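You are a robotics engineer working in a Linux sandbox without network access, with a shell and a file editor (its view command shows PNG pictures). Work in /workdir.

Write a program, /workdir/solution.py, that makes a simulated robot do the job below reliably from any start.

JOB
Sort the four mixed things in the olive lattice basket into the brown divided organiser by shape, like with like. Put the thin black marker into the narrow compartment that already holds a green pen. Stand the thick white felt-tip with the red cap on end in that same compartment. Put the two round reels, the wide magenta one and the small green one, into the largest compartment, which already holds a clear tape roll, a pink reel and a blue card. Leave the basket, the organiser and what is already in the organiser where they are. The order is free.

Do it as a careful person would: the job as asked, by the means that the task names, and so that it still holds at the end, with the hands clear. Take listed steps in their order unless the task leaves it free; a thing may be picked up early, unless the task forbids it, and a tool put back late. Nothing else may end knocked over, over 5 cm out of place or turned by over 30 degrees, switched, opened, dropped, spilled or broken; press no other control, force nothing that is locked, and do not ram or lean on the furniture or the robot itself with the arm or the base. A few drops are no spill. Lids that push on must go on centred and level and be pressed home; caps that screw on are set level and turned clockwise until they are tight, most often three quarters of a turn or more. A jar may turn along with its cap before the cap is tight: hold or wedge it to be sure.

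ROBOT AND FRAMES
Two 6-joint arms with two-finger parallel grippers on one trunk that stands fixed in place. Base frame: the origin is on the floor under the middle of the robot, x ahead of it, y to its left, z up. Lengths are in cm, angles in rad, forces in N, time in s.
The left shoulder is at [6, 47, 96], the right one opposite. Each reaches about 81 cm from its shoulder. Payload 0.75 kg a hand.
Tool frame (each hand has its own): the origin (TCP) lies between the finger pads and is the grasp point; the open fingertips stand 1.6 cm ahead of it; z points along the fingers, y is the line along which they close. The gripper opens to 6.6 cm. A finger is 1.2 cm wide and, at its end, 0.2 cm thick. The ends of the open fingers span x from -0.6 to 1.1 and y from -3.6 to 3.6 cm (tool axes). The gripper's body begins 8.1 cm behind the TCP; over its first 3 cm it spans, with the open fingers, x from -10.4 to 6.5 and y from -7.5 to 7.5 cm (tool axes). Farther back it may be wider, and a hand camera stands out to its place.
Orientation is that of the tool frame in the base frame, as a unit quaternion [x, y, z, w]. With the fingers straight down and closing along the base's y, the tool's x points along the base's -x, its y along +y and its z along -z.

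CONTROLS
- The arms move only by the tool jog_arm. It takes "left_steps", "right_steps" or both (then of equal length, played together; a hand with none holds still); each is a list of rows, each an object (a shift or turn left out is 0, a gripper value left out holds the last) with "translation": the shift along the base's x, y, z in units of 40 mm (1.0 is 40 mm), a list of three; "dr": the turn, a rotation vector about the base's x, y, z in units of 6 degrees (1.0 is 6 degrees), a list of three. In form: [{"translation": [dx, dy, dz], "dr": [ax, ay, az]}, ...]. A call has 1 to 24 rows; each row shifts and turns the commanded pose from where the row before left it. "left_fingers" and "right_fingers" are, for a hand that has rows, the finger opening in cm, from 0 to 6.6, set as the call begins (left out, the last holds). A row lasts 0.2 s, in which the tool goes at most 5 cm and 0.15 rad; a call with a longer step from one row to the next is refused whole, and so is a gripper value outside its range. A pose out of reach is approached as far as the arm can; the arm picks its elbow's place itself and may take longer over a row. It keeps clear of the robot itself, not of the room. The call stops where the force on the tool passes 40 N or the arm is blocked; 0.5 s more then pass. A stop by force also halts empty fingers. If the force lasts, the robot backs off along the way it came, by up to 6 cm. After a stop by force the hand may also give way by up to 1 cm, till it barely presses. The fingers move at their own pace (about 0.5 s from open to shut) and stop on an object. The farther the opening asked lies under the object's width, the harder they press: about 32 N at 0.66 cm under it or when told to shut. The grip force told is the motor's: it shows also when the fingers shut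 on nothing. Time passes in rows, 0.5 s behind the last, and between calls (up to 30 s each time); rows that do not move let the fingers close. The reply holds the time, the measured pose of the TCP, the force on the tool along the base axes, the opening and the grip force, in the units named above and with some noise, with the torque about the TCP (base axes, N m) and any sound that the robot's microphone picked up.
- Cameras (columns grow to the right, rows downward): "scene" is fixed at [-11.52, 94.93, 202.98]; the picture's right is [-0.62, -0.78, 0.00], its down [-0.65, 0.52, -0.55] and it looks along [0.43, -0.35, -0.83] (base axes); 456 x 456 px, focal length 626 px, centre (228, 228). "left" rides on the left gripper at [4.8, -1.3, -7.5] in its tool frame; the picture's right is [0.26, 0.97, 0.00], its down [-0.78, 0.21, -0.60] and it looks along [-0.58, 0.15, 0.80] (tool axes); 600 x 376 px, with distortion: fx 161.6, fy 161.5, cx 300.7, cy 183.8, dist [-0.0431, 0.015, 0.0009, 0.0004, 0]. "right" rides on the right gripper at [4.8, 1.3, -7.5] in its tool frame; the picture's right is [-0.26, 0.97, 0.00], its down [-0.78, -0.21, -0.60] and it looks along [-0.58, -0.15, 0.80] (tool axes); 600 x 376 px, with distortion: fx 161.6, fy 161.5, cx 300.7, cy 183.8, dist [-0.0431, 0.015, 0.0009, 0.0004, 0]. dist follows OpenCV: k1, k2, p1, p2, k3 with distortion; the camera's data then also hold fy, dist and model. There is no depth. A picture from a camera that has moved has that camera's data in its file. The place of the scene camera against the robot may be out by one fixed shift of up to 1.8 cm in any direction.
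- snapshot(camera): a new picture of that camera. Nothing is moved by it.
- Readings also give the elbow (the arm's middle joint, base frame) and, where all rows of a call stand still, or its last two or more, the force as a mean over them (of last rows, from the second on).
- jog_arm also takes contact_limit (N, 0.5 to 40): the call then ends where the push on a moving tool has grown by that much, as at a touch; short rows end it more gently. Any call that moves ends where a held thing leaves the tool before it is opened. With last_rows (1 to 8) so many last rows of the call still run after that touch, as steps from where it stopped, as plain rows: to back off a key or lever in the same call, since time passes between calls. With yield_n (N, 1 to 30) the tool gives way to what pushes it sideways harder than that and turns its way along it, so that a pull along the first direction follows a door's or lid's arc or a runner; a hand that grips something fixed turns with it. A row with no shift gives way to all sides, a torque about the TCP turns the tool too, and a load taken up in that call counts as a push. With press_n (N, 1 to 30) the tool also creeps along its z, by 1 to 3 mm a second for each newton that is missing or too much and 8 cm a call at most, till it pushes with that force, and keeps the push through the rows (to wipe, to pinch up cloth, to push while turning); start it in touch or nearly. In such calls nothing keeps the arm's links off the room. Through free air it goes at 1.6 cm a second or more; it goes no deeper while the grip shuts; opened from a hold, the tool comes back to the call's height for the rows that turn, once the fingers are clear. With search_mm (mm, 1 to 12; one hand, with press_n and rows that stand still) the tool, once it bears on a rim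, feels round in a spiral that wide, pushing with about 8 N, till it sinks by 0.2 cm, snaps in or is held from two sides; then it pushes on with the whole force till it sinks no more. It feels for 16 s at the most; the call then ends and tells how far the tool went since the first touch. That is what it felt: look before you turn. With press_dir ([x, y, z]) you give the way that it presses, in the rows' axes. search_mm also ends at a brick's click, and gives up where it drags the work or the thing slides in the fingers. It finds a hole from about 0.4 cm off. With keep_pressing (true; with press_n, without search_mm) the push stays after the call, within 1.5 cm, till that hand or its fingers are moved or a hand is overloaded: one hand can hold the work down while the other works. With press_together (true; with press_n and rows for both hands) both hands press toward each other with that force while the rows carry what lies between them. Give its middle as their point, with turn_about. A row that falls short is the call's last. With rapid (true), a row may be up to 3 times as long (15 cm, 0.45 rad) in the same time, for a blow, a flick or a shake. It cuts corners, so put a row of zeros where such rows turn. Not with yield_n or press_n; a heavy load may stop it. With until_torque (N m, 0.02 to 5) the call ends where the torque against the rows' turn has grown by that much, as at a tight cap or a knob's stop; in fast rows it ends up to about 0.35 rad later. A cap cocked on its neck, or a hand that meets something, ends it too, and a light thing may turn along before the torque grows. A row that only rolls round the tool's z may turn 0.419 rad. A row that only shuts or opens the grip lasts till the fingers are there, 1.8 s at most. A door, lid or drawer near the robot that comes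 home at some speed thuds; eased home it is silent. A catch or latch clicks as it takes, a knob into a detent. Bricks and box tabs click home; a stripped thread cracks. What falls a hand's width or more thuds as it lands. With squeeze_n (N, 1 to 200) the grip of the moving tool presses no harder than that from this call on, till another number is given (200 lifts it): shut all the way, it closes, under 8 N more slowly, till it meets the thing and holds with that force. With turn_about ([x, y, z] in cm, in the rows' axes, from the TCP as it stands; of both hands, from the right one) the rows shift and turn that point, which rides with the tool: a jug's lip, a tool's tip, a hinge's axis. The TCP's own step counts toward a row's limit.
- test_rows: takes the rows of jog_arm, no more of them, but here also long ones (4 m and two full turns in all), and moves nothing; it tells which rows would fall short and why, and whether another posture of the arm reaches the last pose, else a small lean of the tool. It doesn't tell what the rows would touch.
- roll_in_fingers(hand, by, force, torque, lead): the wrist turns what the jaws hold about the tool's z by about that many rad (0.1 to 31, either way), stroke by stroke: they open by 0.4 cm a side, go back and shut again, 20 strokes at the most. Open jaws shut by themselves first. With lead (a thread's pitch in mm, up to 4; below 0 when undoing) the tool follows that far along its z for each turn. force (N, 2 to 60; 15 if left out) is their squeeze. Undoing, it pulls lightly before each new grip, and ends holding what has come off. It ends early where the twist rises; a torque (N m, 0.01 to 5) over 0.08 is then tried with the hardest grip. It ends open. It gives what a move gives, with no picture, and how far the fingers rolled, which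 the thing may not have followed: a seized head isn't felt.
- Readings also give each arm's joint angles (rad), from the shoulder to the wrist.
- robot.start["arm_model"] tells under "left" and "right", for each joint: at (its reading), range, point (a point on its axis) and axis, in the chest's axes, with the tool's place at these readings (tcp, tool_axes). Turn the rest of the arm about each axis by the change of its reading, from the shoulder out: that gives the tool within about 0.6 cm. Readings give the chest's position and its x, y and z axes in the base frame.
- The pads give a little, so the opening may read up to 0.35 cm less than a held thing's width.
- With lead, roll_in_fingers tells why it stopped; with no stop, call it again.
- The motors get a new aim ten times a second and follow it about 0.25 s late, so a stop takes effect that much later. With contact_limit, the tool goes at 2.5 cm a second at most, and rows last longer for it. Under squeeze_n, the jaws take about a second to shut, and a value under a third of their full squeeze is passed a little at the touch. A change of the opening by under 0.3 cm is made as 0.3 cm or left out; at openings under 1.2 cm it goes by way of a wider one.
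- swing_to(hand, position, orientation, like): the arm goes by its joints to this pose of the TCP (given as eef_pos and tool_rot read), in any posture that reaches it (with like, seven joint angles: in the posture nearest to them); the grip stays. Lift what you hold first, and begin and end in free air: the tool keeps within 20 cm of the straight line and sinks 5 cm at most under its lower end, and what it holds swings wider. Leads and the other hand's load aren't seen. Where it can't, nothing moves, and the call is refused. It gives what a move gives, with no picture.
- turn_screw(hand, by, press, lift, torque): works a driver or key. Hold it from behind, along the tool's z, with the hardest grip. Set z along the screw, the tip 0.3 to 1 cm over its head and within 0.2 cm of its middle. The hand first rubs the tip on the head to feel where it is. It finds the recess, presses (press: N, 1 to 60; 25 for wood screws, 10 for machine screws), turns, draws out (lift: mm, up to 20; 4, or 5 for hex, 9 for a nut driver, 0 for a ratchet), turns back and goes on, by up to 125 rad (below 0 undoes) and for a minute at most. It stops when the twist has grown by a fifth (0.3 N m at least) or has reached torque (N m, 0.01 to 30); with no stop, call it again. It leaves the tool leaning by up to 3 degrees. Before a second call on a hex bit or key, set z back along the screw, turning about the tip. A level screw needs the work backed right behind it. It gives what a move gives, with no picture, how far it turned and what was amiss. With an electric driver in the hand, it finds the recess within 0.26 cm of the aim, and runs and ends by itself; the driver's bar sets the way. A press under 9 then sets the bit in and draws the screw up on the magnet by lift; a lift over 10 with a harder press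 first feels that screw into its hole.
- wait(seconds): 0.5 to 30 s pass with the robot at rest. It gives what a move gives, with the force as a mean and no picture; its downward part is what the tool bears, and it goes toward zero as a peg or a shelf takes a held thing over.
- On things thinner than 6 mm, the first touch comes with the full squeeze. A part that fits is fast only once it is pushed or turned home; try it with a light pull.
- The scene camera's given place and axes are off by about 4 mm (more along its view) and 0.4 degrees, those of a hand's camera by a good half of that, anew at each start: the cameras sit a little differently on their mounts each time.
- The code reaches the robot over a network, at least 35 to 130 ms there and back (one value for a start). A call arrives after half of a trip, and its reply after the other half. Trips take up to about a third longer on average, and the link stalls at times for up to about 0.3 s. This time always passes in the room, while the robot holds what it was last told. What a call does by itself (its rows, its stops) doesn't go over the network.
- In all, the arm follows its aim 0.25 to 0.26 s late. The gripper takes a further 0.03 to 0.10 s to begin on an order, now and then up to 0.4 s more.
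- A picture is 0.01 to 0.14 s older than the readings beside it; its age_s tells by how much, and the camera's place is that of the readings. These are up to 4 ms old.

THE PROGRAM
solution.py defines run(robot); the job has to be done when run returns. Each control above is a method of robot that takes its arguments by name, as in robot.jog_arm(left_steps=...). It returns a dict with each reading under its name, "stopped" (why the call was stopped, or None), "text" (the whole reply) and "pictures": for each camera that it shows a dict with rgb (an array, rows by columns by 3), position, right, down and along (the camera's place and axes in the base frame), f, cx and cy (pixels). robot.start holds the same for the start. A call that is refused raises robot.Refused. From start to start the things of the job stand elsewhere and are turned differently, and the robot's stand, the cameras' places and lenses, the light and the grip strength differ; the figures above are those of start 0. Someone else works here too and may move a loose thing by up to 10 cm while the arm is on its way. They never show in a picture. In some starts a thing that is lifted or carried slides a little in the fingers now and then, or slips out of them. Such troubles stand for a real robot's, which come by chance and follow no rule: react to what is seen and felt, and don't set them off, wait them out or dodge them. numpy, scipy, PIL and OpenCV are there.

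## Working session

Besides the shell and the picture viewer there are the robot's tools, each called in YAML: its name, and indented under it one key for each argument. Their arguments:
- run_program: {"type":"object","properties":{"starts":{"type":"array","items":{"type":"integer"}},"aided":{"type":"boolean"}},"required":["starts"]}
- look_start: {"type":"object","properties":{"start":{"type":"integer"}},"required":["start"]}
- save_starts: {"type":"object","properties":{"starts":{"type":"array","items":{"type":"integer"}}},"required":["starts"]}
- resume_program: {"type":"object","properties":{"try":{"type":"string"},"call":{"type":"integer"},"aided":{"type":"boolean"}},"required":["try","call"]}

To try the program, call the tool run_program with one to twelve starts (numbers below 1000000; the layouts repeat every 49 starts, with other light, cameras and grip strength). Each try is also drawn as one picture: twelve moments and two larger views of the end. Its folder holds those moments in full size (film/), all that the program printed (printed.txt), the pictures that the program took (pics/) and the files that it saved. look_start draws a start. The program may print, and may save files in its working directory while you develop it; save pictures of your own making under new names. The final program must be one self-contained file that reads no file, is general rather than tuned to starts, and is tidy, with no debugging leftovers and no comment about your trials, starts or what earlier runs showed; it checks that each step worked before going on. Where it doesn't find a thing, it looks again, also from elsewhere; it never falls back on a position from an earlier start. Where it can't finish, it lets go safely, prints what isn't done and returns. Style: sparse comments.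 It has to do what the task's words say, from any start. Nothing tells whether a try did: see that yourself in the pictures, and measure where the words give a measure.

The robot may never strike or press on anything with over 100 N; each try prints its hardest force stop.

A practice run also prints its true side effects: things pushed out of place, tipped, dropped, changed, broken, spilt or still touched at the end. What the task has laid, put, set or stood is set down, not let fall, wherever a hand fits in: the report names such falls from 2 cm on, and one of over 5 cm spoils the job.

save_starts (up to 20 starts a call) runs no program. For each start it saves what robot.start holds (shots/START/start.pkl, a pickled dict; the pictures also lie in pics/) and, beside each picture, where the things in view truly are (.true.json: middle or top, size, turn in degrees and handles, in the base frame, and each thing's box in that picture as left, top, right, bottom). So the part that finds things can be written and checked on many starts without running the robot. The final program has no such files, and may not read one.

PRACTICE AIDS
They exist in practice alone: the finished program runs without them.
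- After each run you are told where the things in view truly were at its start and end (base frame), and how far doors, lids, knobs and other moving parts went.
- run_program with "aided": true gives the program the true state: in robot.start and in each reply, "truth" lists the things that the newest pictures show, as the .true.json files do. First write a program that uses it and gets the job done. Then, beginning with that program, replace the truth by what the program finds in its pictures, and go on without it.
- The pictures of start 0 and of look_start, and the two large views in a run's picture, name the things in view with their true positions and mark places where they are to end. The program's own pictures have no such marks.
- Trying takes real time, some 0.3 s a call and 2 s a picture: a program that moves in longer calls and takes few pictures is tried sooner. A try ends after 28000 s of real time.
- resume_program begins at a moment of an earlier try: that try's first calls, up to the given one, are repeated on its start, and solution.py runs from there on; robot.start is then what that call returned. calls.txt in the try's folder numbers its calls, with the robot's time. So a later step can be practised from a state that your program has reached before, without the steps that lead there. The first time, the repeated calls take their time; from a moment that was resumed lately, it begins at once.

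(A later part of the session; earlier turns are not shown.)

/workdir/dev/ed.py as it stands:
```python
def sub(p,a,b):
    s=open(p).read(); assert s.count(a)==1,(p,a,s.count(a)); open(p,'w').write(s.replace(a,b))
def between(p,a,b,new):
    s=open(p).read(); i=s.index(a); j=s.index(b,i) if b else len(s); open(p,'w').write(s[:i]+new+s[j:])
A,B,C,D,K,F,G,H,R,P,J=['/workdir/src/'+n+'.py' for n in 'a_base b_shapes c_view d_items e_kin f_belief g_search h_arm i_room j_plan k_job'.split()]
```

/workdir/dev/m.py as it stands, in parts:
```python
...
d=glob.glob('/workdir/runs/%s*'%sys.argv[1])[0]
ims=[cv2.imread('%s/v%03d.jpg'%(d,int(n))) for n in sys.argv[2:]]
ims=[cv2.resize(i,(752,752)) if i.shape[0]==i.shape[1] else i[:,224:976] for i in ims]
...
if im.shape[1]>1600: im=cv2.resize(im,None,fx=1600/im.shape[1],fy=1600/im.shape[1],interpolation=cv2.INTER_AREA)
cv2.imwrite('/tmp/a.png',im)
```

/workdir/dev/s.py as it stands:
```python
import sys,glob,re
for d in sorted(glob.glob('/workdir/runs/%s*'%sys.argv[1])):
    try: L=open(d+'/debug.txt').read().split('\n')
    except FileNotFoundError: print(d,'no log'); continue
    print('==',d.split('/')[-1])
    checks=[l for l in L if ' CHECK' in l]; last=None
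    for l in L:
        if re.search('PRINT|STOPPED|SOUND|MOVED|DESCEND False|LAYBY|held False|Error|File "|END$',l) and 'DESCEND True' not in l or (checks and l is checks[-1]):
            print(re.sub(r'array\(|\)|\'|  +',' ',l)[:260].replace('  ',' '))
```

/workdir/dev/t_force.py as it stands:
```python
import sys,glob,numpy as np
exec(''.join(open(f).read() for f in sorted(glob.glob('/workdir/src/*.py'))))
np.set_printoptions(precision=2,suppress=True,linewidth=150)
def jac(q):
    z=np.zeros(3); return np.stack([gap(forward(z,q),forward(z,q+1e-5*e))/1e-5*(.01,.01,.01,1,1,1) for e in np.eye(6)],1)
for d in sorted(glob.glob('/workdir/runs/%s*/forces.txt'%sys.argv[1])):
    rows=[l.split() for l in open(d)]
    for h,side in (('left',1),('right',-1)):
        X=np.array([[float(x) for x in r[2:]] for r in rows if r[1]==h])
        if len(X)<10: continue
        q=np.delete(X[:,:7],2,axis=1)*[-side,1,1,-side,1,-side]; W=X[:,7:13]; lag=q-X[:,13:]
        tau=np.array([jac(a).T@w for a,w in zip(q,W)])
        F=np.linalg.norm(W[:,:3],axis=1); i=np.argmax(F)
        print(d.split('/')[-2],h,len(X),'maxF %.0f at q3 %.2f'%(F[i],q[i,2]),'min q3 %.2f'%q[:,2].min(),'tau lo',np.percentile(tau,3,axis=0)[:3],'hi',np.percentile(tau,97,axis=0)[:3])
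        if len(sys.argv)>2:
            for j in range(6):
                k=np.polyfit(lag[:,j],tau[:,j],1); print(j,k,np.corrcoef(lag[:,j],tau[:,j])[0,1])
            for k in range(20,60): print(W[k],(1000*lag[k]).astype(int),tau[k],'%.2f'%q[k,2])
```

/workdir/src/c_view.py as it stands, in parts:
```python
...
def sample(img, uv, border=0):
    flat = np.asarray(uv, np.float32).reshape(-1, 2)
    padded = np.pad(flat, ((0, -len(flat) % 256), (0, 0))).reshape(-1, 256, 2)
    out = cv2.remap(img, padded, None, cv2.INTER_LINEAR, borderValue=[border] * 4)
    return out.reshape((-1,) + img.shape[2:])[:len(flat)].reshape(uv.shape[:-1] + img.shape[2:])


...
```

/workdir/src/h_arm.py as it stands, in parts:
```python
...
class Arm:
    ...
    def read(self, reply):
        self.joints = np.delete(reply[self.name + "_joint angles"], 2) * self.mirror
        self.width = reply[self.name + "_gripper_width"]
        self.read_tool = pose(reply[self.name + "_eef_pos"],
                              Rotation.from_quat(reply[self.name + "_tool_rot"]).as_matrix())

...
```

```bash
cd /workdir && python - <<'E'
exec(open('dev/ed.py').read())
sub(C,'padded = np.pad(flat, ((0, -len(flat) % 256), (0, 0)))','padded = np.pad(flat, ((0, 256 - len(flat) % 256), (0, 0)))')
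E
python dev/s.py 015 | cut -c1-330 | grep -v "File"; python dev/t_force.py 015; cat /tmp/plan.txt | wc -l; awk '$1>=54' runs/015_start2/debug.txt | cut -c1-200 | head -24
```

```text
== 015_start1
 201 c120 LAYBY 6.4 [ 62.78 -57.76 78.54] 1.0s
 224 c135 MOVED olive lattice basket [ 0.7 -0.5 0. ]
 318 c195 held False 0.32 [ 0.32/0.00 , 0.73/0.30 ] was [-2.21 0. 2.3 ] [-0.93 -0. 0.37] now [-2.21 0. 2.3 ] [-0.93 -0. 0.37] w 0.85 err [-0.17 -0.02 -0.09] tilt 0.5/29
 335 c201 DESCEND False
 400 c250 CHECK [( magenta , ( [-2.34, -1.01, 0.8 ] , yaw , -149.0, tilt , 0 , ( green , ( [-1.97, -1.2 , 2.6 ] , yaw , -91.0, tilt , 0 , ( red , ( [-11.39, -3.35, 6.7 ] , yaw , -111.0, tilt , 83 , ( black , ( [-10.16, -0.71, 3.3 ] , yaw , -83.0, ti
 405 c251 END
== 015_start10
 51 c21 MOVED olive lattice basket [ 0.3 -0.3 0. ]
 226 c136 MOVED olive lattice basket [0.7 0.9 0. ]
 284 c168 MOVED green pen [0.5 0.1 0. ]
 361 c215 CHECK [( magenta , ( [-1.54, -0.77, 0.8 ] , yaw , -138.0, tilt , 0 , ( green , ( [-1.36, -0.64, 2.6 ] , yaw , -92.0, tilt , 0 , ( red , ( [-11.35, -3.25, 6.7 ] , yaw , -131.0, tilt , 104 , ( black , ( [-9.96, -1.27, 3.6 ] , yaw , -70.0, ti
 367 c216 END
== 015_start2
 21 c10 LAYBY 6.3 [36.88 2.71 78.66] 12.4s
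 58 c22 LAYBY 6.0 [36.67 4.05 78.59] 2.1s
 83 c34 END
== 015_start7
 313 c196 MOVED olive lattice basket [ 0.2 -0.4 0. ]
 372 c236 CHECK [( magenta , ( [-2.72, -0.72, 0.8 ] , yaw , -151.0, tilt , 0 , ( green , ( [-2.4 , -0.17, 2.6 ] , yaw , -124.0, tilt , 0 , ( red , ( [-11.22, -3.13, 6.7 ] , yaw , -101.0, tilt , 81 , ( black , ( [-10.09, -0.23, 3.6 ] , yaw , -50.0, t
 380 c237 END
015_start1 right 206 maxF 34 at q3 0.59 min q3 0.56 tau lo [-2.06 -4.21 -5.61] hi [2.8  3.93 6.32]
015_start10 left 174 maxF 30 at q3 0.99 min q3 0.89 tau lo [-1.84 -3.41 -6.17] hi [2.72 3.64 6.94]
015_start2 left 20 maxF 21 at q3 1.14 min q3 1.10 tau lo [-1.   -3.48 -3.1 ] hi [1.09 4.3  6.12]
015_start7 right 195 maxF 27 at q3 0.92 min q3 0.91 tau lo [-1.19 -3.01 -5.09] hi [2.68 3.69 6.27]
78
   54 c19    reach z 78.7 left [-0.03 -0.03  0.06] rot 0.2 n 2 lag [ 2  7 15 -2 -9 -1] F 12 q3 1.48
   56 c20    fingers 0.00 -> 1.91
   58 c21    reach z 85.7 left [ 0.17 -0.04  0.48] rot 1.2 n 1 lag [ 0 47  9  0 -1  2] F 9 q3 1.43
   58 c22 VIEW 7 left [40.08 12.84 85.21]
   58 c22    held True 0.73 ['0.74/0.03', '0.88/0.33'] was [ 0.54 -1.9   1.46] [-0.25  0.   -0.97] now [ 0.52 -1.91  1.45] [-0.24  0.   -0.97] w 1.87 err [-0.3  -0.31  0.05] tilt 0.9/1
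   58 c22 TAKEN magenta reel
   58 c22 LAYBY 6.0 [36.67  4.05 78.59] 2.1s
   69 c24 TRAVEL left [36.67  4.05 82.59] z [-0.1  -0.22 -0.97] q [-0.88  0.7   1.34 -0.21  1.02  1.24] left [ 0.08 -0.03  0.  ]
   69 c25 VIEW 8 left [36.58  4.26 82.55]
   69 c25    held True 0.88 ['0.65/0.09', '0.88/0.48'] was [ 0.52 -1.91  1.45] [-0.24  0.   -0.97] now [ 0.27 -1.98  1.86] [-0.13 -0.01 -0.99] w 1.87 err [-0.59 -0.25 -0.31] tilt 5.7/0
   69 c25    track organiser True [0.84, 0.86] [47.25 -6.93 75.99]  off [ 0.4  -0.38  0.1  -2.26  0.7   0.83] 0.3s
   71 c26    reach z 80.5 left [ 0.03 -0.09  0.12] rot 0.3 n 1 lag [ 1 12 -7  9 12 -6] F 6 q3 1.36
   72 c27    reach z 79.1 left [ 0.    0.07 -0.09] rot 0.2 n 1 lag [ 1 11 -7  8 12 -4] F 5 q3 1.36
   72 c27 STATE let_go
   74 c28    fingers 2.72 -> 2.69
   76 c29    reach z 80.2 left [ 0.04 -0.12  0.22] rot 1.8 n 1 lag [-3 13 17  0 -8  1] F 19 q3 1.32
   76 c30 VIEW 9 left [36.68  4.21 79.95]
   76 c30 LET GO [13.79  6.8   2.29] ['0.26/0.18']
   78 c31    reach z 84.1 left [-0.09  0.05 -0.16] rot 0.2 n 1 lag [ 2 50  5  0  2  0] F 8 q3 1.32
   78 c31 STATE sort_one
   82 c32 TRAVEL left [34.8   4.66 95.  ] z [ 0. -0. -1.] q [-0.98  0.58  1.1   0.04  1.45 -0.01] left [0.07 0.04 0.07]
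   83 c33    fingers 6.60 -> 6.59
   83 c34 VIEW 10 left [34.71  4.69 95.04]
   83 c34    track basket True [0.99] [44.74 14.9  76.02]  off [ 0.49 -0.29  0.18 -2.25  0.41  1.46] 0.1s
```

View /workdir/runs/015_start1/film.png

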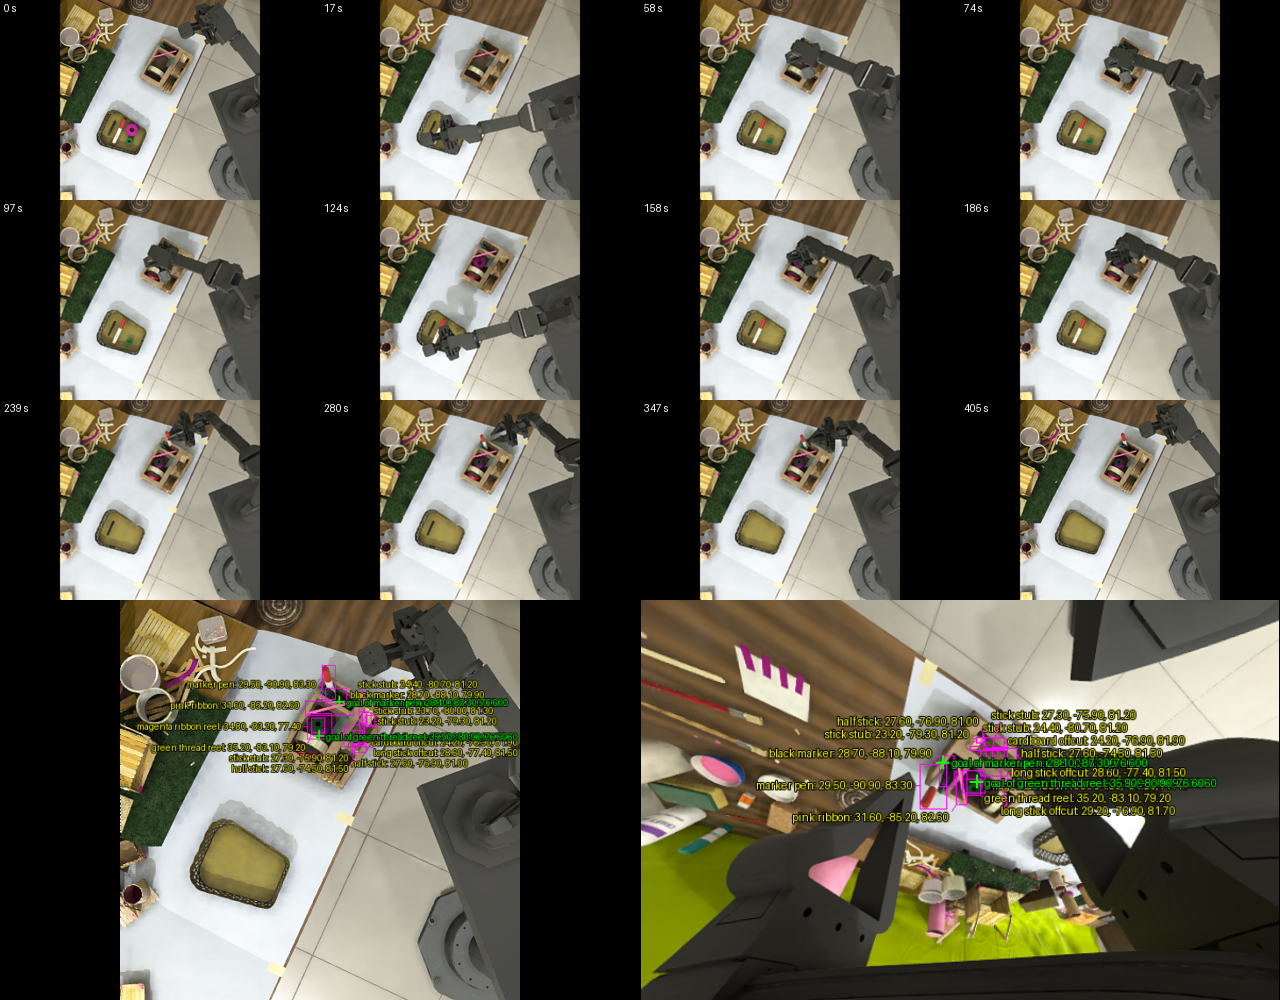

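```bash
cd /workdir && cat > dev/z.py <<'E'
import sys,cv2,numpy as np,glob
# z.py RUN:n RUN:n ... zoom on the fingertips
ims=[]
for a in sys.argv[1:]:
    r,n=a.split(':'); im=cv2.imread('%s/v%03d.jpg'%(glob.glob('/workdir/runs/%s'%r)[0],int(n)))
    c=cv2.resize(im[170:470,450:750],(500,500),interpolation=cv2.INTER_CUBIC); c=(255*(c/255.)**.7).astype(np.uint8); cv2.putText(c,a,(5,20),0,.6,(255,255,255),2); ims.append(c)
while len(ims)%3: ims.append(ims[0]*0)
cv2.imwrite('/tmp/a.png',np.vstack([np.hstack(ims[i:i+3]) for i in range(0,len(ims),3)]))
E
awk '$1>=296 && $1<=362' runs/015_start1/debug.txt | cut -c1-220 | grep -v STATE | sed 's/ off \[.*//'
```

```text
  296 c179 TRAVEL right [ 62.51 -59.26  95.  ] z [ 0.29 -0.06 -0.96] q [-0.22  0.62  1.06  0.01  1.21  0.01] left [ 0.11 -0.15  0.39]
  296 c180 VIEW 32 right [ 62.41 -59.1   94.63]
  296 c180    track basket True [0.98] [ 64.16 -56.25  76.04] 
  296 c180    track black marker True [0.94] [ 68.33 -60.53  76.83] err [-0.07  0.57  0.03] tilt 0.0/0
  296 c180 GRIP black marker 3.9 right [ 66.3  -62.58  78.13] z [ 0.26  0.27 -0.93] 1.96 1.2s
  301 c181 TRAVEL right [ 66.3  -62.58  85.13] z [ 0.26  0.27 -0.93] q [-0.37  1.05  0.59  0.36  1.37 -1.19] left [-0.1  -0.01  0.  ]
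  303 c182    fingers 1.96 -> 1.98
  303 c182    reach z 85.1 left [-0.12 -0.    0.03] rot 0.3 n 0 lag [ 2 10 15 -4 -7  3] F 19 q3 0.58
  303 c183 VIEW 33 right [ 66.49 -62.56  85.1 ]
  303 c183    track black marker True [0.95] [ 68.36 -60.55  76.83] err [-0.04  0.55  0.03] tilt 0.0/0
  303 c183    track basket True [0.72, 0.75] [ 64.22 -56.28  76.04] 
  305 c184    reach z 81.1 left [-0.   -0.06  0.19] rot 0.2 n 1 lag [  4  12 -10  -6   7   7] F 10 q3 0.61
  305 c185 VIEW 34 right [ 66.5  -62.53  80.93]
  305 c185    track black marker True [0.82, 0.95] [ 68.13 -60.94  76.82] err [-0.27  0.16  0.02] tilt 0.0/0
  310 c189    reach z 79.5 left [-0.12 -0.06  0.09] rot 0.4 n 4 lag [ 0 11 22  0 -4 -2] F 28 q3 0.61
  314 c192    reach z 78.1 left [-0.07  0.1  -0.01] rot 0.2 n 3 lag [-2 13 12  0 -3 -1] F 3 q3 0.59
  316 c193    fingers 0.00 -> 0.85
  318 c194    reach z 85.1 left [ 0.2  -0.19  0.8 ] rot 0.5 n 1 lag [  0  36  46  -4 -24  -7] F 8 q3 0.56
  318 c195 VIEW 35 right [ 66.09 -62.86  84.35]
  318 c195    held False 0.32 ['0.32/0.00', '0.73/0.30'] was [-2.21  0.    2.3 ] [-0.93 -0.    0.37] now [-2.21  0.    2.3 ] [-0.93 -0.    0.37] w 0.85 err [-0.17 -0.02 -0.09] tilt 0.5/29
  318 c195 TAKEN black marker
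  318 c195 PLAN cost 0.9 tilt 56 z [ 0.64 -0.53 -0.56] [[-10.2, 1.1, 9.9], [-10.2, 1.1, 7.6], [-10.2, 1.1, 5.8], [-11.0, 0.8, 0.9]]
  332 c198 TRAVEL right [ 46.44 -86.61  94.7 ] z [ 0.83  0.03 -0.56] q [-1.04  0.52  1.49  1.16  0.95  1.45] left [-0.24  0.03 -0.  ]
  332 c199 VIEW 36 right [ 46.66 -86.48  94.71]
  332 c199    held True 1.00 ['0.59/0.09', '1.00/0.67'] was [-2.21  0.    2.3 ] [-0.93 -0.    0.37] now [-2.83  0.13  2.48] [-0.91  0.01  0.42] w 0.84 err [0.76 0.99 0.17] tilt 81.1/80
  335 c200 TRAVEL right [ 28.44 -86.61  92.7 ] z [ 0.83  0.03 -0.56] q [-1.44  0.37  1.82  1.13  1.19  1.1 ] left [ 0.07 -0.16 -0.54]
  335 c201 VIEW 37 right [ 28.37 -86.3   93.25]
  335 c201    held True 0.71  was [-2.83  0.13  2.48] [-0.91  0.01  0.42] now [-2.83  0.13  2.48] [-0.91  0.01  0.42] w 0.84 err [0.88 0.85 0.31] tilt 81.4/80
  335 c201    track organiser True [0.97] [ 36.71 -80.56  75.99] 
  335 c201 DESCEND False
  335 c202 VIEW 38 right [ 28.03 -86.87  93.42]
  335 c202    held True 0.69  was [-2.83  0.13  2.48] [-0.91  0.01  0.42] now [-2.83  0.13  2.48] [-0.91  0.01  0.42] w 0.84 err [0.49 0.18 0.48] tilt 80.5/80
  335 c202    track organiser True [0.99] [ 36.72 -80.56  75.99] 
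  335 c202 PLAN cost 0.4 tilt 56 z [ 0.46 -0.69 -0.56] [[-10.2, 1.1, 9.9], [-10.2, 1.1, 7.6], [-10.2, 1.1, 5.8], [-10.8, 0.6, 0.9]]
  340 c203 TRAVEL right [ 38.64 -93.28  95.3 ] z [ 0.8  -0.21 -0.56] q [-1.2   0.47  1.58  1.21  0.84  1.61] left [-0.1   0.04 -0.09]
  340 c204 VIEW 39 right [ 38.76 -93.18  95.4 ]
  340 c204    held True 1.00 ['1.00/0.01', '1.00/0.04'] was [-2.83  0.13  2.48] [-0.91  0.01  0.42] now [-2.84  0.13  2.48] [-0.91  0.01  0.42] w 0.84 err [0.51 0.18 0.67] tilt 78.7/76
  344 c205 TRAVEL right [ 28.25 -87.28  93.3 ] z [ 0.8  -0.21 -0.56] q [-1.41  0.26  1.99  1.31  0.94  1.28] left [-0.08 -0.04 -0.2 ]
  344 c206 VIEW 40 right [ 28.35 -87.07  93.51]
  344 c206    held True 0.80  was [-2.84  0.13  2.48] [-0.91  0.01  0.42] now [-2.84  0.13  2.48] [-0.91  0.01  0.42] w 0.84 err [0.48 0.29 0.58] tilt 78.6/76
  344 c206    track organiser True [0.99] [ 36.71 -80.56  75.99] 
  348 c209    reach z 93.3 left [-0.03 -0.04 -0.03] rot 0.2 n 3 lag [-1  3  3  1  1 -3] F 5 q3 2.00
  349 c210    reach z 91.0 left [-0.01 -0.04 -0.14] rot 0.1 n 1 lag [ 0 -5  4 -9  0  6] F 6 q3 2.01
  349 c211 VIEW 41 right [ 28.33 -87.1   91.19]
  349 c211    held True 0.90  was [-2.84  0.13  2.48] [-0.91  0.01  0.42] now [-2.84  0.13  2.48] [-0.91  0.01  0.42] w 0.84 err [0.47 0.26 0.46] tilt 78.5/76
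  349 c211    track organiser True [0.99] [ 36.71 -80.56  75.99] 
  354 c215    reach z 91.0 left [ 0.08  0.12 -0.06] rot 0.4 n 4 lag [-4  1 14  3 -5 -6] F 10 q3 2.01
  356 c217    reach z 90.1 left [-0.07  0.03 -0.05] rot 0.9 n 2 lag [ 2  3 14  1 -6 -3] F 14 q3 2.00
  360 c220    reach z 89.2 left [-0.06 -0.02  0.02] rot 0.9 n 3 lag [  4   7   3   0 -10  -2] F 7 q3 2.03
  360 c221 VIEW 42 right [ 28.38 -87.06  89.25]
  360 c221    held True 0.90  was [-2.84  0.13  2.48] [-0.91  0.01  0.42] now [-2.84  0.13  2.48] [-0.91  0.01  0.42] w 0.84 err [0.39 0.28 0.52] tilt 78.5/76
  360 c221    track organiser True [0.98] [ 36.7  -80.55  75.99] 
  362 c223    reach z 89.2 left [-0.07 -0.02 -0.07] rot 0.8 n 2 lag [ 4  7  4  6 -8 -1] F 4 q3 2.03
```

```bash
cd /workdir && cat /tmp/plan.txt | tail -120; ls runs | tail -20; wc -l src/*.py; ps aux | grep t_plan | head
```

```text
0 mag direct 4.6 relay left 1.2+4.6 (array([53.  , 61.  , 77.05]), array([-0.,  0.,  1.])) 10s
0 mag l pick 1.2 lean 14 body 4.2 | pl 3.4 tilt  0 cl 0.18 body 2.4 drop 1.3 q3 1.84 0.92 [-1.45 -0.7 ] 10s
0 gre l pick 0.1 lean  0 body 5.1 | pl 0.9 tilt 11 cl 0.49 body 2.7 drop 0.9 q3 1.94 0.93 [-1.75 -0.7 ] 3s
0 red l pick 0.0 lean 22 body 2.1 | pl 4.1 tilt 63 cl 0.14 body 4.6 drop 0.2 q3 1.52 1.93 [-10.8   -1.75] 2s
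0 bla l pick 0.3 lean 22 body 2.6 | pl 1.0 tilt 56 cl 0.34 body 4.0 drop 0.1 q3 1.48 1.91 [-10.8    0.95] 1s
1 mag r pick 1.3 lean  0 body 5.1 | pl 2.0 tilt 11 cl 0.27 body 3.0 drop 1.2 q3 1.26 1.44 [-1.6 -0.7] 24s
1 gre r pick 0.3 lean 14 body 4.7 | pl 0.4 tilt 11 cl 0.44 body 2.7 drop 0.9 q3 1.32 1.54 [-1.6  -0.55] 4s
1 red r pick 0.2 lean 30 body 1.3 | pl 4.0 tilt 54 cl 0.15 body 5.3 drop 0.2 q3 1.10 1.77 [-10.8   -1.75] 1s
1 bla r pick 2.2 lean 30 body 2.0 | pl 0.9 tilt 48 cl 0.37 body 4.2 drop 0.1 q3 0.84 1.65 [-10.95   0.8 ] 1s
2 mag direct 10.5 relay left 1.3+4.9 (array([35.  ,  3.  , 77.05]), array([-0.,  0.,  1.])) 32s
2 mag r pick 1.6 lean 14 body 1.2 | pl 3.2 tilt  0 cl 0.18 body 2.4 drop 1.3 q3 0.99 0.97 [-1.45 -0.7 ] 33s
2 gre direct 9.9 relay left 0.5+10.2 (array([43.  , 11.  , 77.55]), array([-0., -0.,  1.])) 4s
2 gre l pick 0.5 lean 14 body 4.0 | pl 9.4 tilt 34 cl 0.15 body 2.0 drop 1.5 q3 1.43 0.57 [-2.8 -0.1] 4s
2 red direct 25.0 relay left 0.5+4.7 (array([31.  ,  7.  , 77.15]), array([-0.17, -0.98,  0.  ])) 8s
2 red r pick 0.4 lean 15 body 1.0 | pl 4.0 tilt 68 cl 0.15 body 3.0 drop 0.2 q3 1.17 1.89 [-10.8   -1.75] 8s
2 bla direct 25.0 relay left 1.0+1.0 (array([37.  ,  5.  , 76.78]), array([0.94, 0.34, 0.  ])) 45s
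2 bla r pick 0.5 lean 46 body 2.5 | pl 0.5 tilt 35 cl 0.38 body 2.3 drop 0.1 q3 1.50 1.30 [-10.65   0.65] 45s
3 mag r pick 1.7 lean 14 body 4.1 | pl 2.7 tilt 11 cl 0.29 body 2.9 drop 1.1 q3 0.93 1.71 [-1.75 -0.7 ] 12s
3 gre r pick 1.4 lean 29 body 1.3 | pl 0.7 tilt 23 cl 0.39 body 2.2 drop 1.2 q3 0.92 2.01 [-1.45 -0.1 ] 5s
3 red direct 5.8 relay left 0.5+5.8 (array([37.  ,  9.  , 77.45]), array([-0.77,  0.64,  0.  ])) 3s
3 red r pick 1.7 lean 38 body 0.8 | pl 4.1 tilt 42 cl 0.14 body 2.9 drop 0.2 q3 0.95 1.86 [-10.8   -1.75] 3s
3 bla direct 7.9 relay left 0.6+2.4 (array([35.  ,  9.  , 77.08]), array([ 0.17,  0.98, -0.  ])) 10s
3 bla r pick 0.9 lean 15 body 3.9 | pl 1.3 tilt 66 cl 0.30 body 1.8 drop 0.6 q3 1.01 1.69 [-10.8   0.8] 10s
4 mag l pick 1.3 lean  0 body 5.1 | pl 2.0 tilt 11 cl 0.27 body 3.0 drop 1.2 q3 1.92 1.32 [-1.6 -0.7] 18s
4 gre l pick 0.1 lean  0 body 5.1 | pl 0.4 tilt 11 cl 0.49 body 2.7 drop 0.9 q3 1.95 1.43 [-1.75 -0.7 ] 4s
4 red l pick 0.1 lean 22 body 2.1 | pl 3.9 tilt 61 cl 0.15 body 2.5 drop 0.2 q3 1.52 1.86 [-10.8   -1.75] 3s
4 bla l pick 0.5 lean 22 body 2.6 | pl 0.9 tilt 56 cl 0.34 body 2.3 drop 0.1 q3 1.48 2.03 [-10.8    0.95] 2s
5 mag l pick 1.3 lean  0 body 4.2 | pl 2.8 tilt 11 cl 0.26 body 2.6 drop 1.2 q3 1.92 1.51 [-1.9  -0.85] 16s
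5 gre l pick 0.1 lean  0 body 5.1 | pl 0.5 tilt  0 cl 0.51 body 3.3 drop 1.0 q3 1.96 1.39 [-2.35 -0.25] 5s
5 red direct 4.8 relay left 0.1+5.3 (array([41.  , 69.  , 77.45]), array([1., 0., 0.])) 4s
5 red l pick 0.1 lean 30 body 1.3 | pl 4.7 tilt 51 cl 0.13 body 1.7 drop 0.2 q3 1.46 1.04 [-10.8   -1.75] 4s
5 bla l pick 0.7 lean 22 body 2.6 | pl 1.6 tilt 58 cl 0.45 body 1.0 drop 0.6 q3 1.48 1.13 [-10.8   0.8] 2s
6 mag r pick 1.3 lean  0 body 5.1 | pl 2.1 tilt 11 cl 0.29 body 2.4 drop 1.2 q3 1.26 1.58 [-2.65 -0.7 ] 15s
6 gre r pick 0.3 lean  0 body 5.4 | pl 0.4 tilt  0 cl 0.55 body 3.3 drop 1.0 q3 0.99 1.59 [-2.65 -0.25] 5s
6 red direct 4.7 relay right 0.2+5.4 (array([ 61.  , -57.  ,  77.45]), array([-0.17,  0.98, -0.  ])) 2s
6 red r pick 0.2 lean 30 body 1.3 | pl 4.5 tilt 51 cl 0.13 body 1.7 drop 0.2 q3 1.10 1.67 [-10.8   -1.75] 2s
6 bla r pick 2.2 lean 30 body 2.0 | pl 1.1 tilt 48 cl 0.33 body 2.3 drop 0.1 q3 0.84 1.71 [-10.95   0.5 ] 1s
7 mag r pick 1.3 lean  0 body 5.1 | pl 2.0 tilt 11 cl 0.27 body 3.0 drop 1.2 q3 1.31 1.56 [-1.6 -0.7] 15s
7 gre r pick 0.3 lean  0 body 5.1 | pl 0.4 tilt  0 cl 0.54 body 3.7 drop 1.0 q3 1.01 1.70 [-1.3  -0.25] 5s
7 red r pick 0.1 lean 22 body 2.1 | pl 4.0 tilt 61 cl 0.15 body 4.1 drop 0.2 q3 1.14 1.57 [-10.8   -1.75] 1s
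7 bla r pick 0.7 lean 22 body 2.5 | pl 1.0 tilt 56 cl 0.30 body 3.3 drop 0.1 q3 0.95 1.59 [-10.95   0.8 ] 1s
8 mag direct 6.9 relay left 1.2+4.0 (array([41.  ,  3.  , 77.05]), array([0., 0., 1.])) 12s
8 mag r pick 4.3 lean 29 body 3.5 | pl 2.7 tilt 11 cl 0.27 body 3.1 drop 1.2 q3 0.96 1.38 [-1.9 -0.7] 12s
8 gre direct 9.3 relay left 0.1+9.6 (array([37.  , 11.  , 77.55]), array([0., 0., 1.])) 3s
8 gre l pick 0.8 lean 29 body 3.4 | pl 8.5 tilt 34 cl 0.29 body 1.6 drop 1.5 q3 1.41 0.50 [-0.85 -0.7 ] 3s
8 red direct 4.7 relay left 0.1+5.4 (array([41.  , 11.  , 77.45]), array([-0.94,  0.34,  0.  ])) 2s
8 red l pick 0.5 lean 30 body 1.3 | pl 4.1 tilt 55 cl 0.14 body 2.3 drop 0.2 q3 0.96 1.24 [-10.8   -1.75] 2s
8 bla l pick 0.3 lean 22 body 2.5 | pl 1.0 tilt 56 cl 0.34 body 2.3 drop 0.1 q3 1.64 1.29 [-10.8    0.95] 1s
9 mag l pick 1.3 lean  0 body 5.5 | pl 2.0 tilt 11 cl 0.27 body 3.0 drop 1.2 q3 1.75 1.23 [-1.6 -0.7] 11s
9 gre l pick 0.1 lean  0 body 5.1 | pl 0.5 tilt 11 cl 0.49 body 2.7 drop 0.9 q3 1.96 1.25 [-1.75 -0.7 ] 4s
9 red l pick 0.1 lean 30 body 1.3 | pl 4.0 tilt 67 cl 0.14 body 3.7 drop 0.2 q3 1.46 1.60 [-10.8   -1.75] 2s
9 bla l pick 0.4 lean 22 body 2.6 | pl 1.8 tilt 60 cl 0.45 body 1.2 drop 0.6 q3 1.26 1.03 [-10.65   0.8 ] 1s
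10 mag l pick 1.2 lean 14 body 4.2 | pl 2.7 tilt 11 cl 0.22 body 2.1 drop 1.2 q3 1.98 1.03 [-1.45 -0.7 ] 10s
10 gre l pick 0.1 lean  0 body 5.1 | pl 0.7 tilt 11 cl 0.45 body 2.7 drop 0.9 q3 1.98 1.03 [-1.45 -0.4 ] 3s
10 red l pick 0.1 lean 30 body 1.3 | pl 3.9 tilt 66 cl 0.15 body 6.6 drop 0.2 q3 1.63 1.80 [-10.8   -1.75] 2s
10 bla l pick 0.4 lean 22 body 2.5 | pl 1.1 tilt 56 cl 0.30 body 2.5 drop 0.1 q3 1.43 2.04 [-10.95   0.65] 2s
11 mag r pick 1.3 lean  0 body 4.7 | pl 2.0 tilt 11 cl 0.29 body 2.4 drop 1.2 q3 1.31 2.01 [-2.65 -0.7 ] 14s
11 gre r pick 0.3 lean  0 body 5.1 | pl 0.4 tilt  0 cl 0.55 body 3.7 drop 1.0 q3 1.01 2.03 [-2.95 -0.55] 4s
11 red r pick 0.2 lean 22 body 2.1 | pl 4.1 tilt 63 cl 0.14 body 4.6 drop 0.2 q3 1.14 2.01 [-10.8   -1.75] 1s
11 bla r pick 1.0 lean 22 body 2.5 | pl 1.0 tilt 56 cl 0.34 body 4.0 drop 0.1 q3 0.95 2.07 [-10.8    0.95] 1s
12 mag r pick 1.3 lean  0 body 5.1 | pl 2.0 tilt 11 cl 0.27 body 3.0 drop 1.2 q3 1.31 1.59 [-1.6 -0.7] 14s
12 gre r pick 0.3 lean  0 body 5.1 | pl 0.4 tilt  0 cl 0.54 body 3.7 drop 1.0 q3 1.01 1.69 [-1.3  -0.25] 5s
12 red direct 5.1 relay right 0.1+5.5 (array([ 61.  , -49.  ,  77.45]), array([-0.17,  0.98, -0.  ])) 2s
12 red r pick 0.1 lean 30 body 1.3 | pl 5.0 tilt 51 cl 0.13 body 1.7 drop 0.2 q3 1.24 2.23 [-10.8   -1.75] 2s
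12 bla r pick 0.7 lean 22 body 2.5 | pl 1.7 tilt 56 cl 0.30 body 2.5 drop 0.1 q3 0.95 2.21 [-10.95   0.65] 2s
13 mag r pick 1.3 lean  0 body 5.1 | pl 2.1 tilt 11 cl 0.27 body 3.0 drop 1.2 q3 1.31 1.52 [-1.6 -0.7] 14s
13 gre r pick 0.3 lean 14 body 3.4 | pl 0.5 tilt 11 cl 0.54 body 2.7 drop 0.9 q3 1.32 1.65 [-1.9  -0.85] 4s
13 red r pick 0.2 lean 22 body 2.1 | pl 4.0 tilt 61 cl 0.15 body 4.1 drop 0.2 q3 1.14 2.24 [-10.8   -1.75] 1s
13 bla r pick 1.0 lean 22 body 2.5 | pl 1.0 tilt 56 cl 0.30 body 3.3 drop 0.1 q3 0.95 2.26 [-10.95   0.8 ] 1s
14 mag r pick 1.3 lean  0 body 5.1 | pl 2.0 tilt 11 cl 0.27 body 3.0 drop 1.2 q3 1.31 1.78 [-1.6 -0.7] 14s
14 gre r pick 0.3 lean 14 body 3.4 | pl 0.4 tilt 11 cl 0.54 body 2.7 drop 0.9 q3 1.32 1.67 [-1.9  -0.85] 5s
14 red r pick 0.1 lean 30 body 1.3 | pl 4.0 tilt 66 cl 0.13 body 3.3 drop 0.2 q3 1.24 2.06 [-10.8   -1.75] 1s
14 bla r pick 1.6 lean 30 body 2.0 | pl 1.4 tilt 49 cl 0.44 body 1.8 drop 0.6 q3 1.06 1.16 [-10.8   0.8] 1s
15 mag r pick 1.2 lean 14 body 4.2 | pl 2.3 tilt 11 cl 0.19 body 2.2 drop 1.0 q3 1.39 1.52 [-2.05 -0.55] 13s
15 gre r pick 0.4 lean  0 body 5.1 | pl 0.4 tilt  0 cl 0.51 body 3.3 drop 1.0 q3 1.00 1.50 [-2.35 -0.25] 4s
15 red direct 4.7 relay right 0.1+5.2 (array([ 61.  , -49.  ,  77.45]), array([-0.17,  0.98, -0.  ])) 2s
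15 red r pick 0.1 lean 30 body 1.3 | pl 4.5 tilt 66 cl 0.13 body 3.3 drop 0.2 q3 1.24 1.14 [-10.8   -1.75] 2s
15 bla r pick 1.6 lean 30 body 2.0 | pl 1.3 tilt 49 cl 0.44 body 1.8 drop 0.6 q3 1.06 1.43 [-10.8   0.8] 1s
16 mag r pick 1.2 lean 14 body 4.2 | pl 2.3 tilt 11 cl 0.19 body 2.2 drop 1.0 q3 1.39 1.54 [-2.05 -0.55] 13s
16 gre r pick 0.3 lean  0 body 5.1 | pl 0.5 tilt  0 cl 0.51 body 3.3 drop 1.0 q3 1.01 1.53 [-2.35 -0.25] 4s
16 red direct 5.6 relay right 0.2+5.9 (array([ 61.  , -49.  ,  77.45]), array([-0.17,  0.98, -0.  ])) 2s
16 red r pick 0.2 lean 30 body 1.3 | pl 5.2 tilt 66 cl 0.13 body 1.8 drop 0.2 q3 1.24 1.01 [-10.8   -1.75] 2s
16 bla r pick 0.8 lean 22 body 2.5 | pl 1.8 tilt 58 cl 0.45 body 1.0 drop 0.6 q3 0.95 1.30 [-10.8   0.8] 1s
004_start3
005_start3
006_start0
006_start7
006_start8
007_start3
008_start7
009_start7
010_start7
011_start0
012_start10
012_start2
012_start23
012_start7
013_start7
014_start7
015_start1
015_start10
015_start2
015_start7
  137 src/a_base.py
  132 src/b_shapes.py
  176 src/c_view.py
  247 src/d_items.py
   42 src/e_kin.py
   48 src/f_belief.py
  121 src/g_search.py
  177 src/h_arm.py
  181 src/i_room.py
  220 src/j_plan.py
  322 src/k_job.py
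 1803 total
agent     4302  0.0  0.0   4320  2596 ?        S    17:49   0:00 grep t_plan
```

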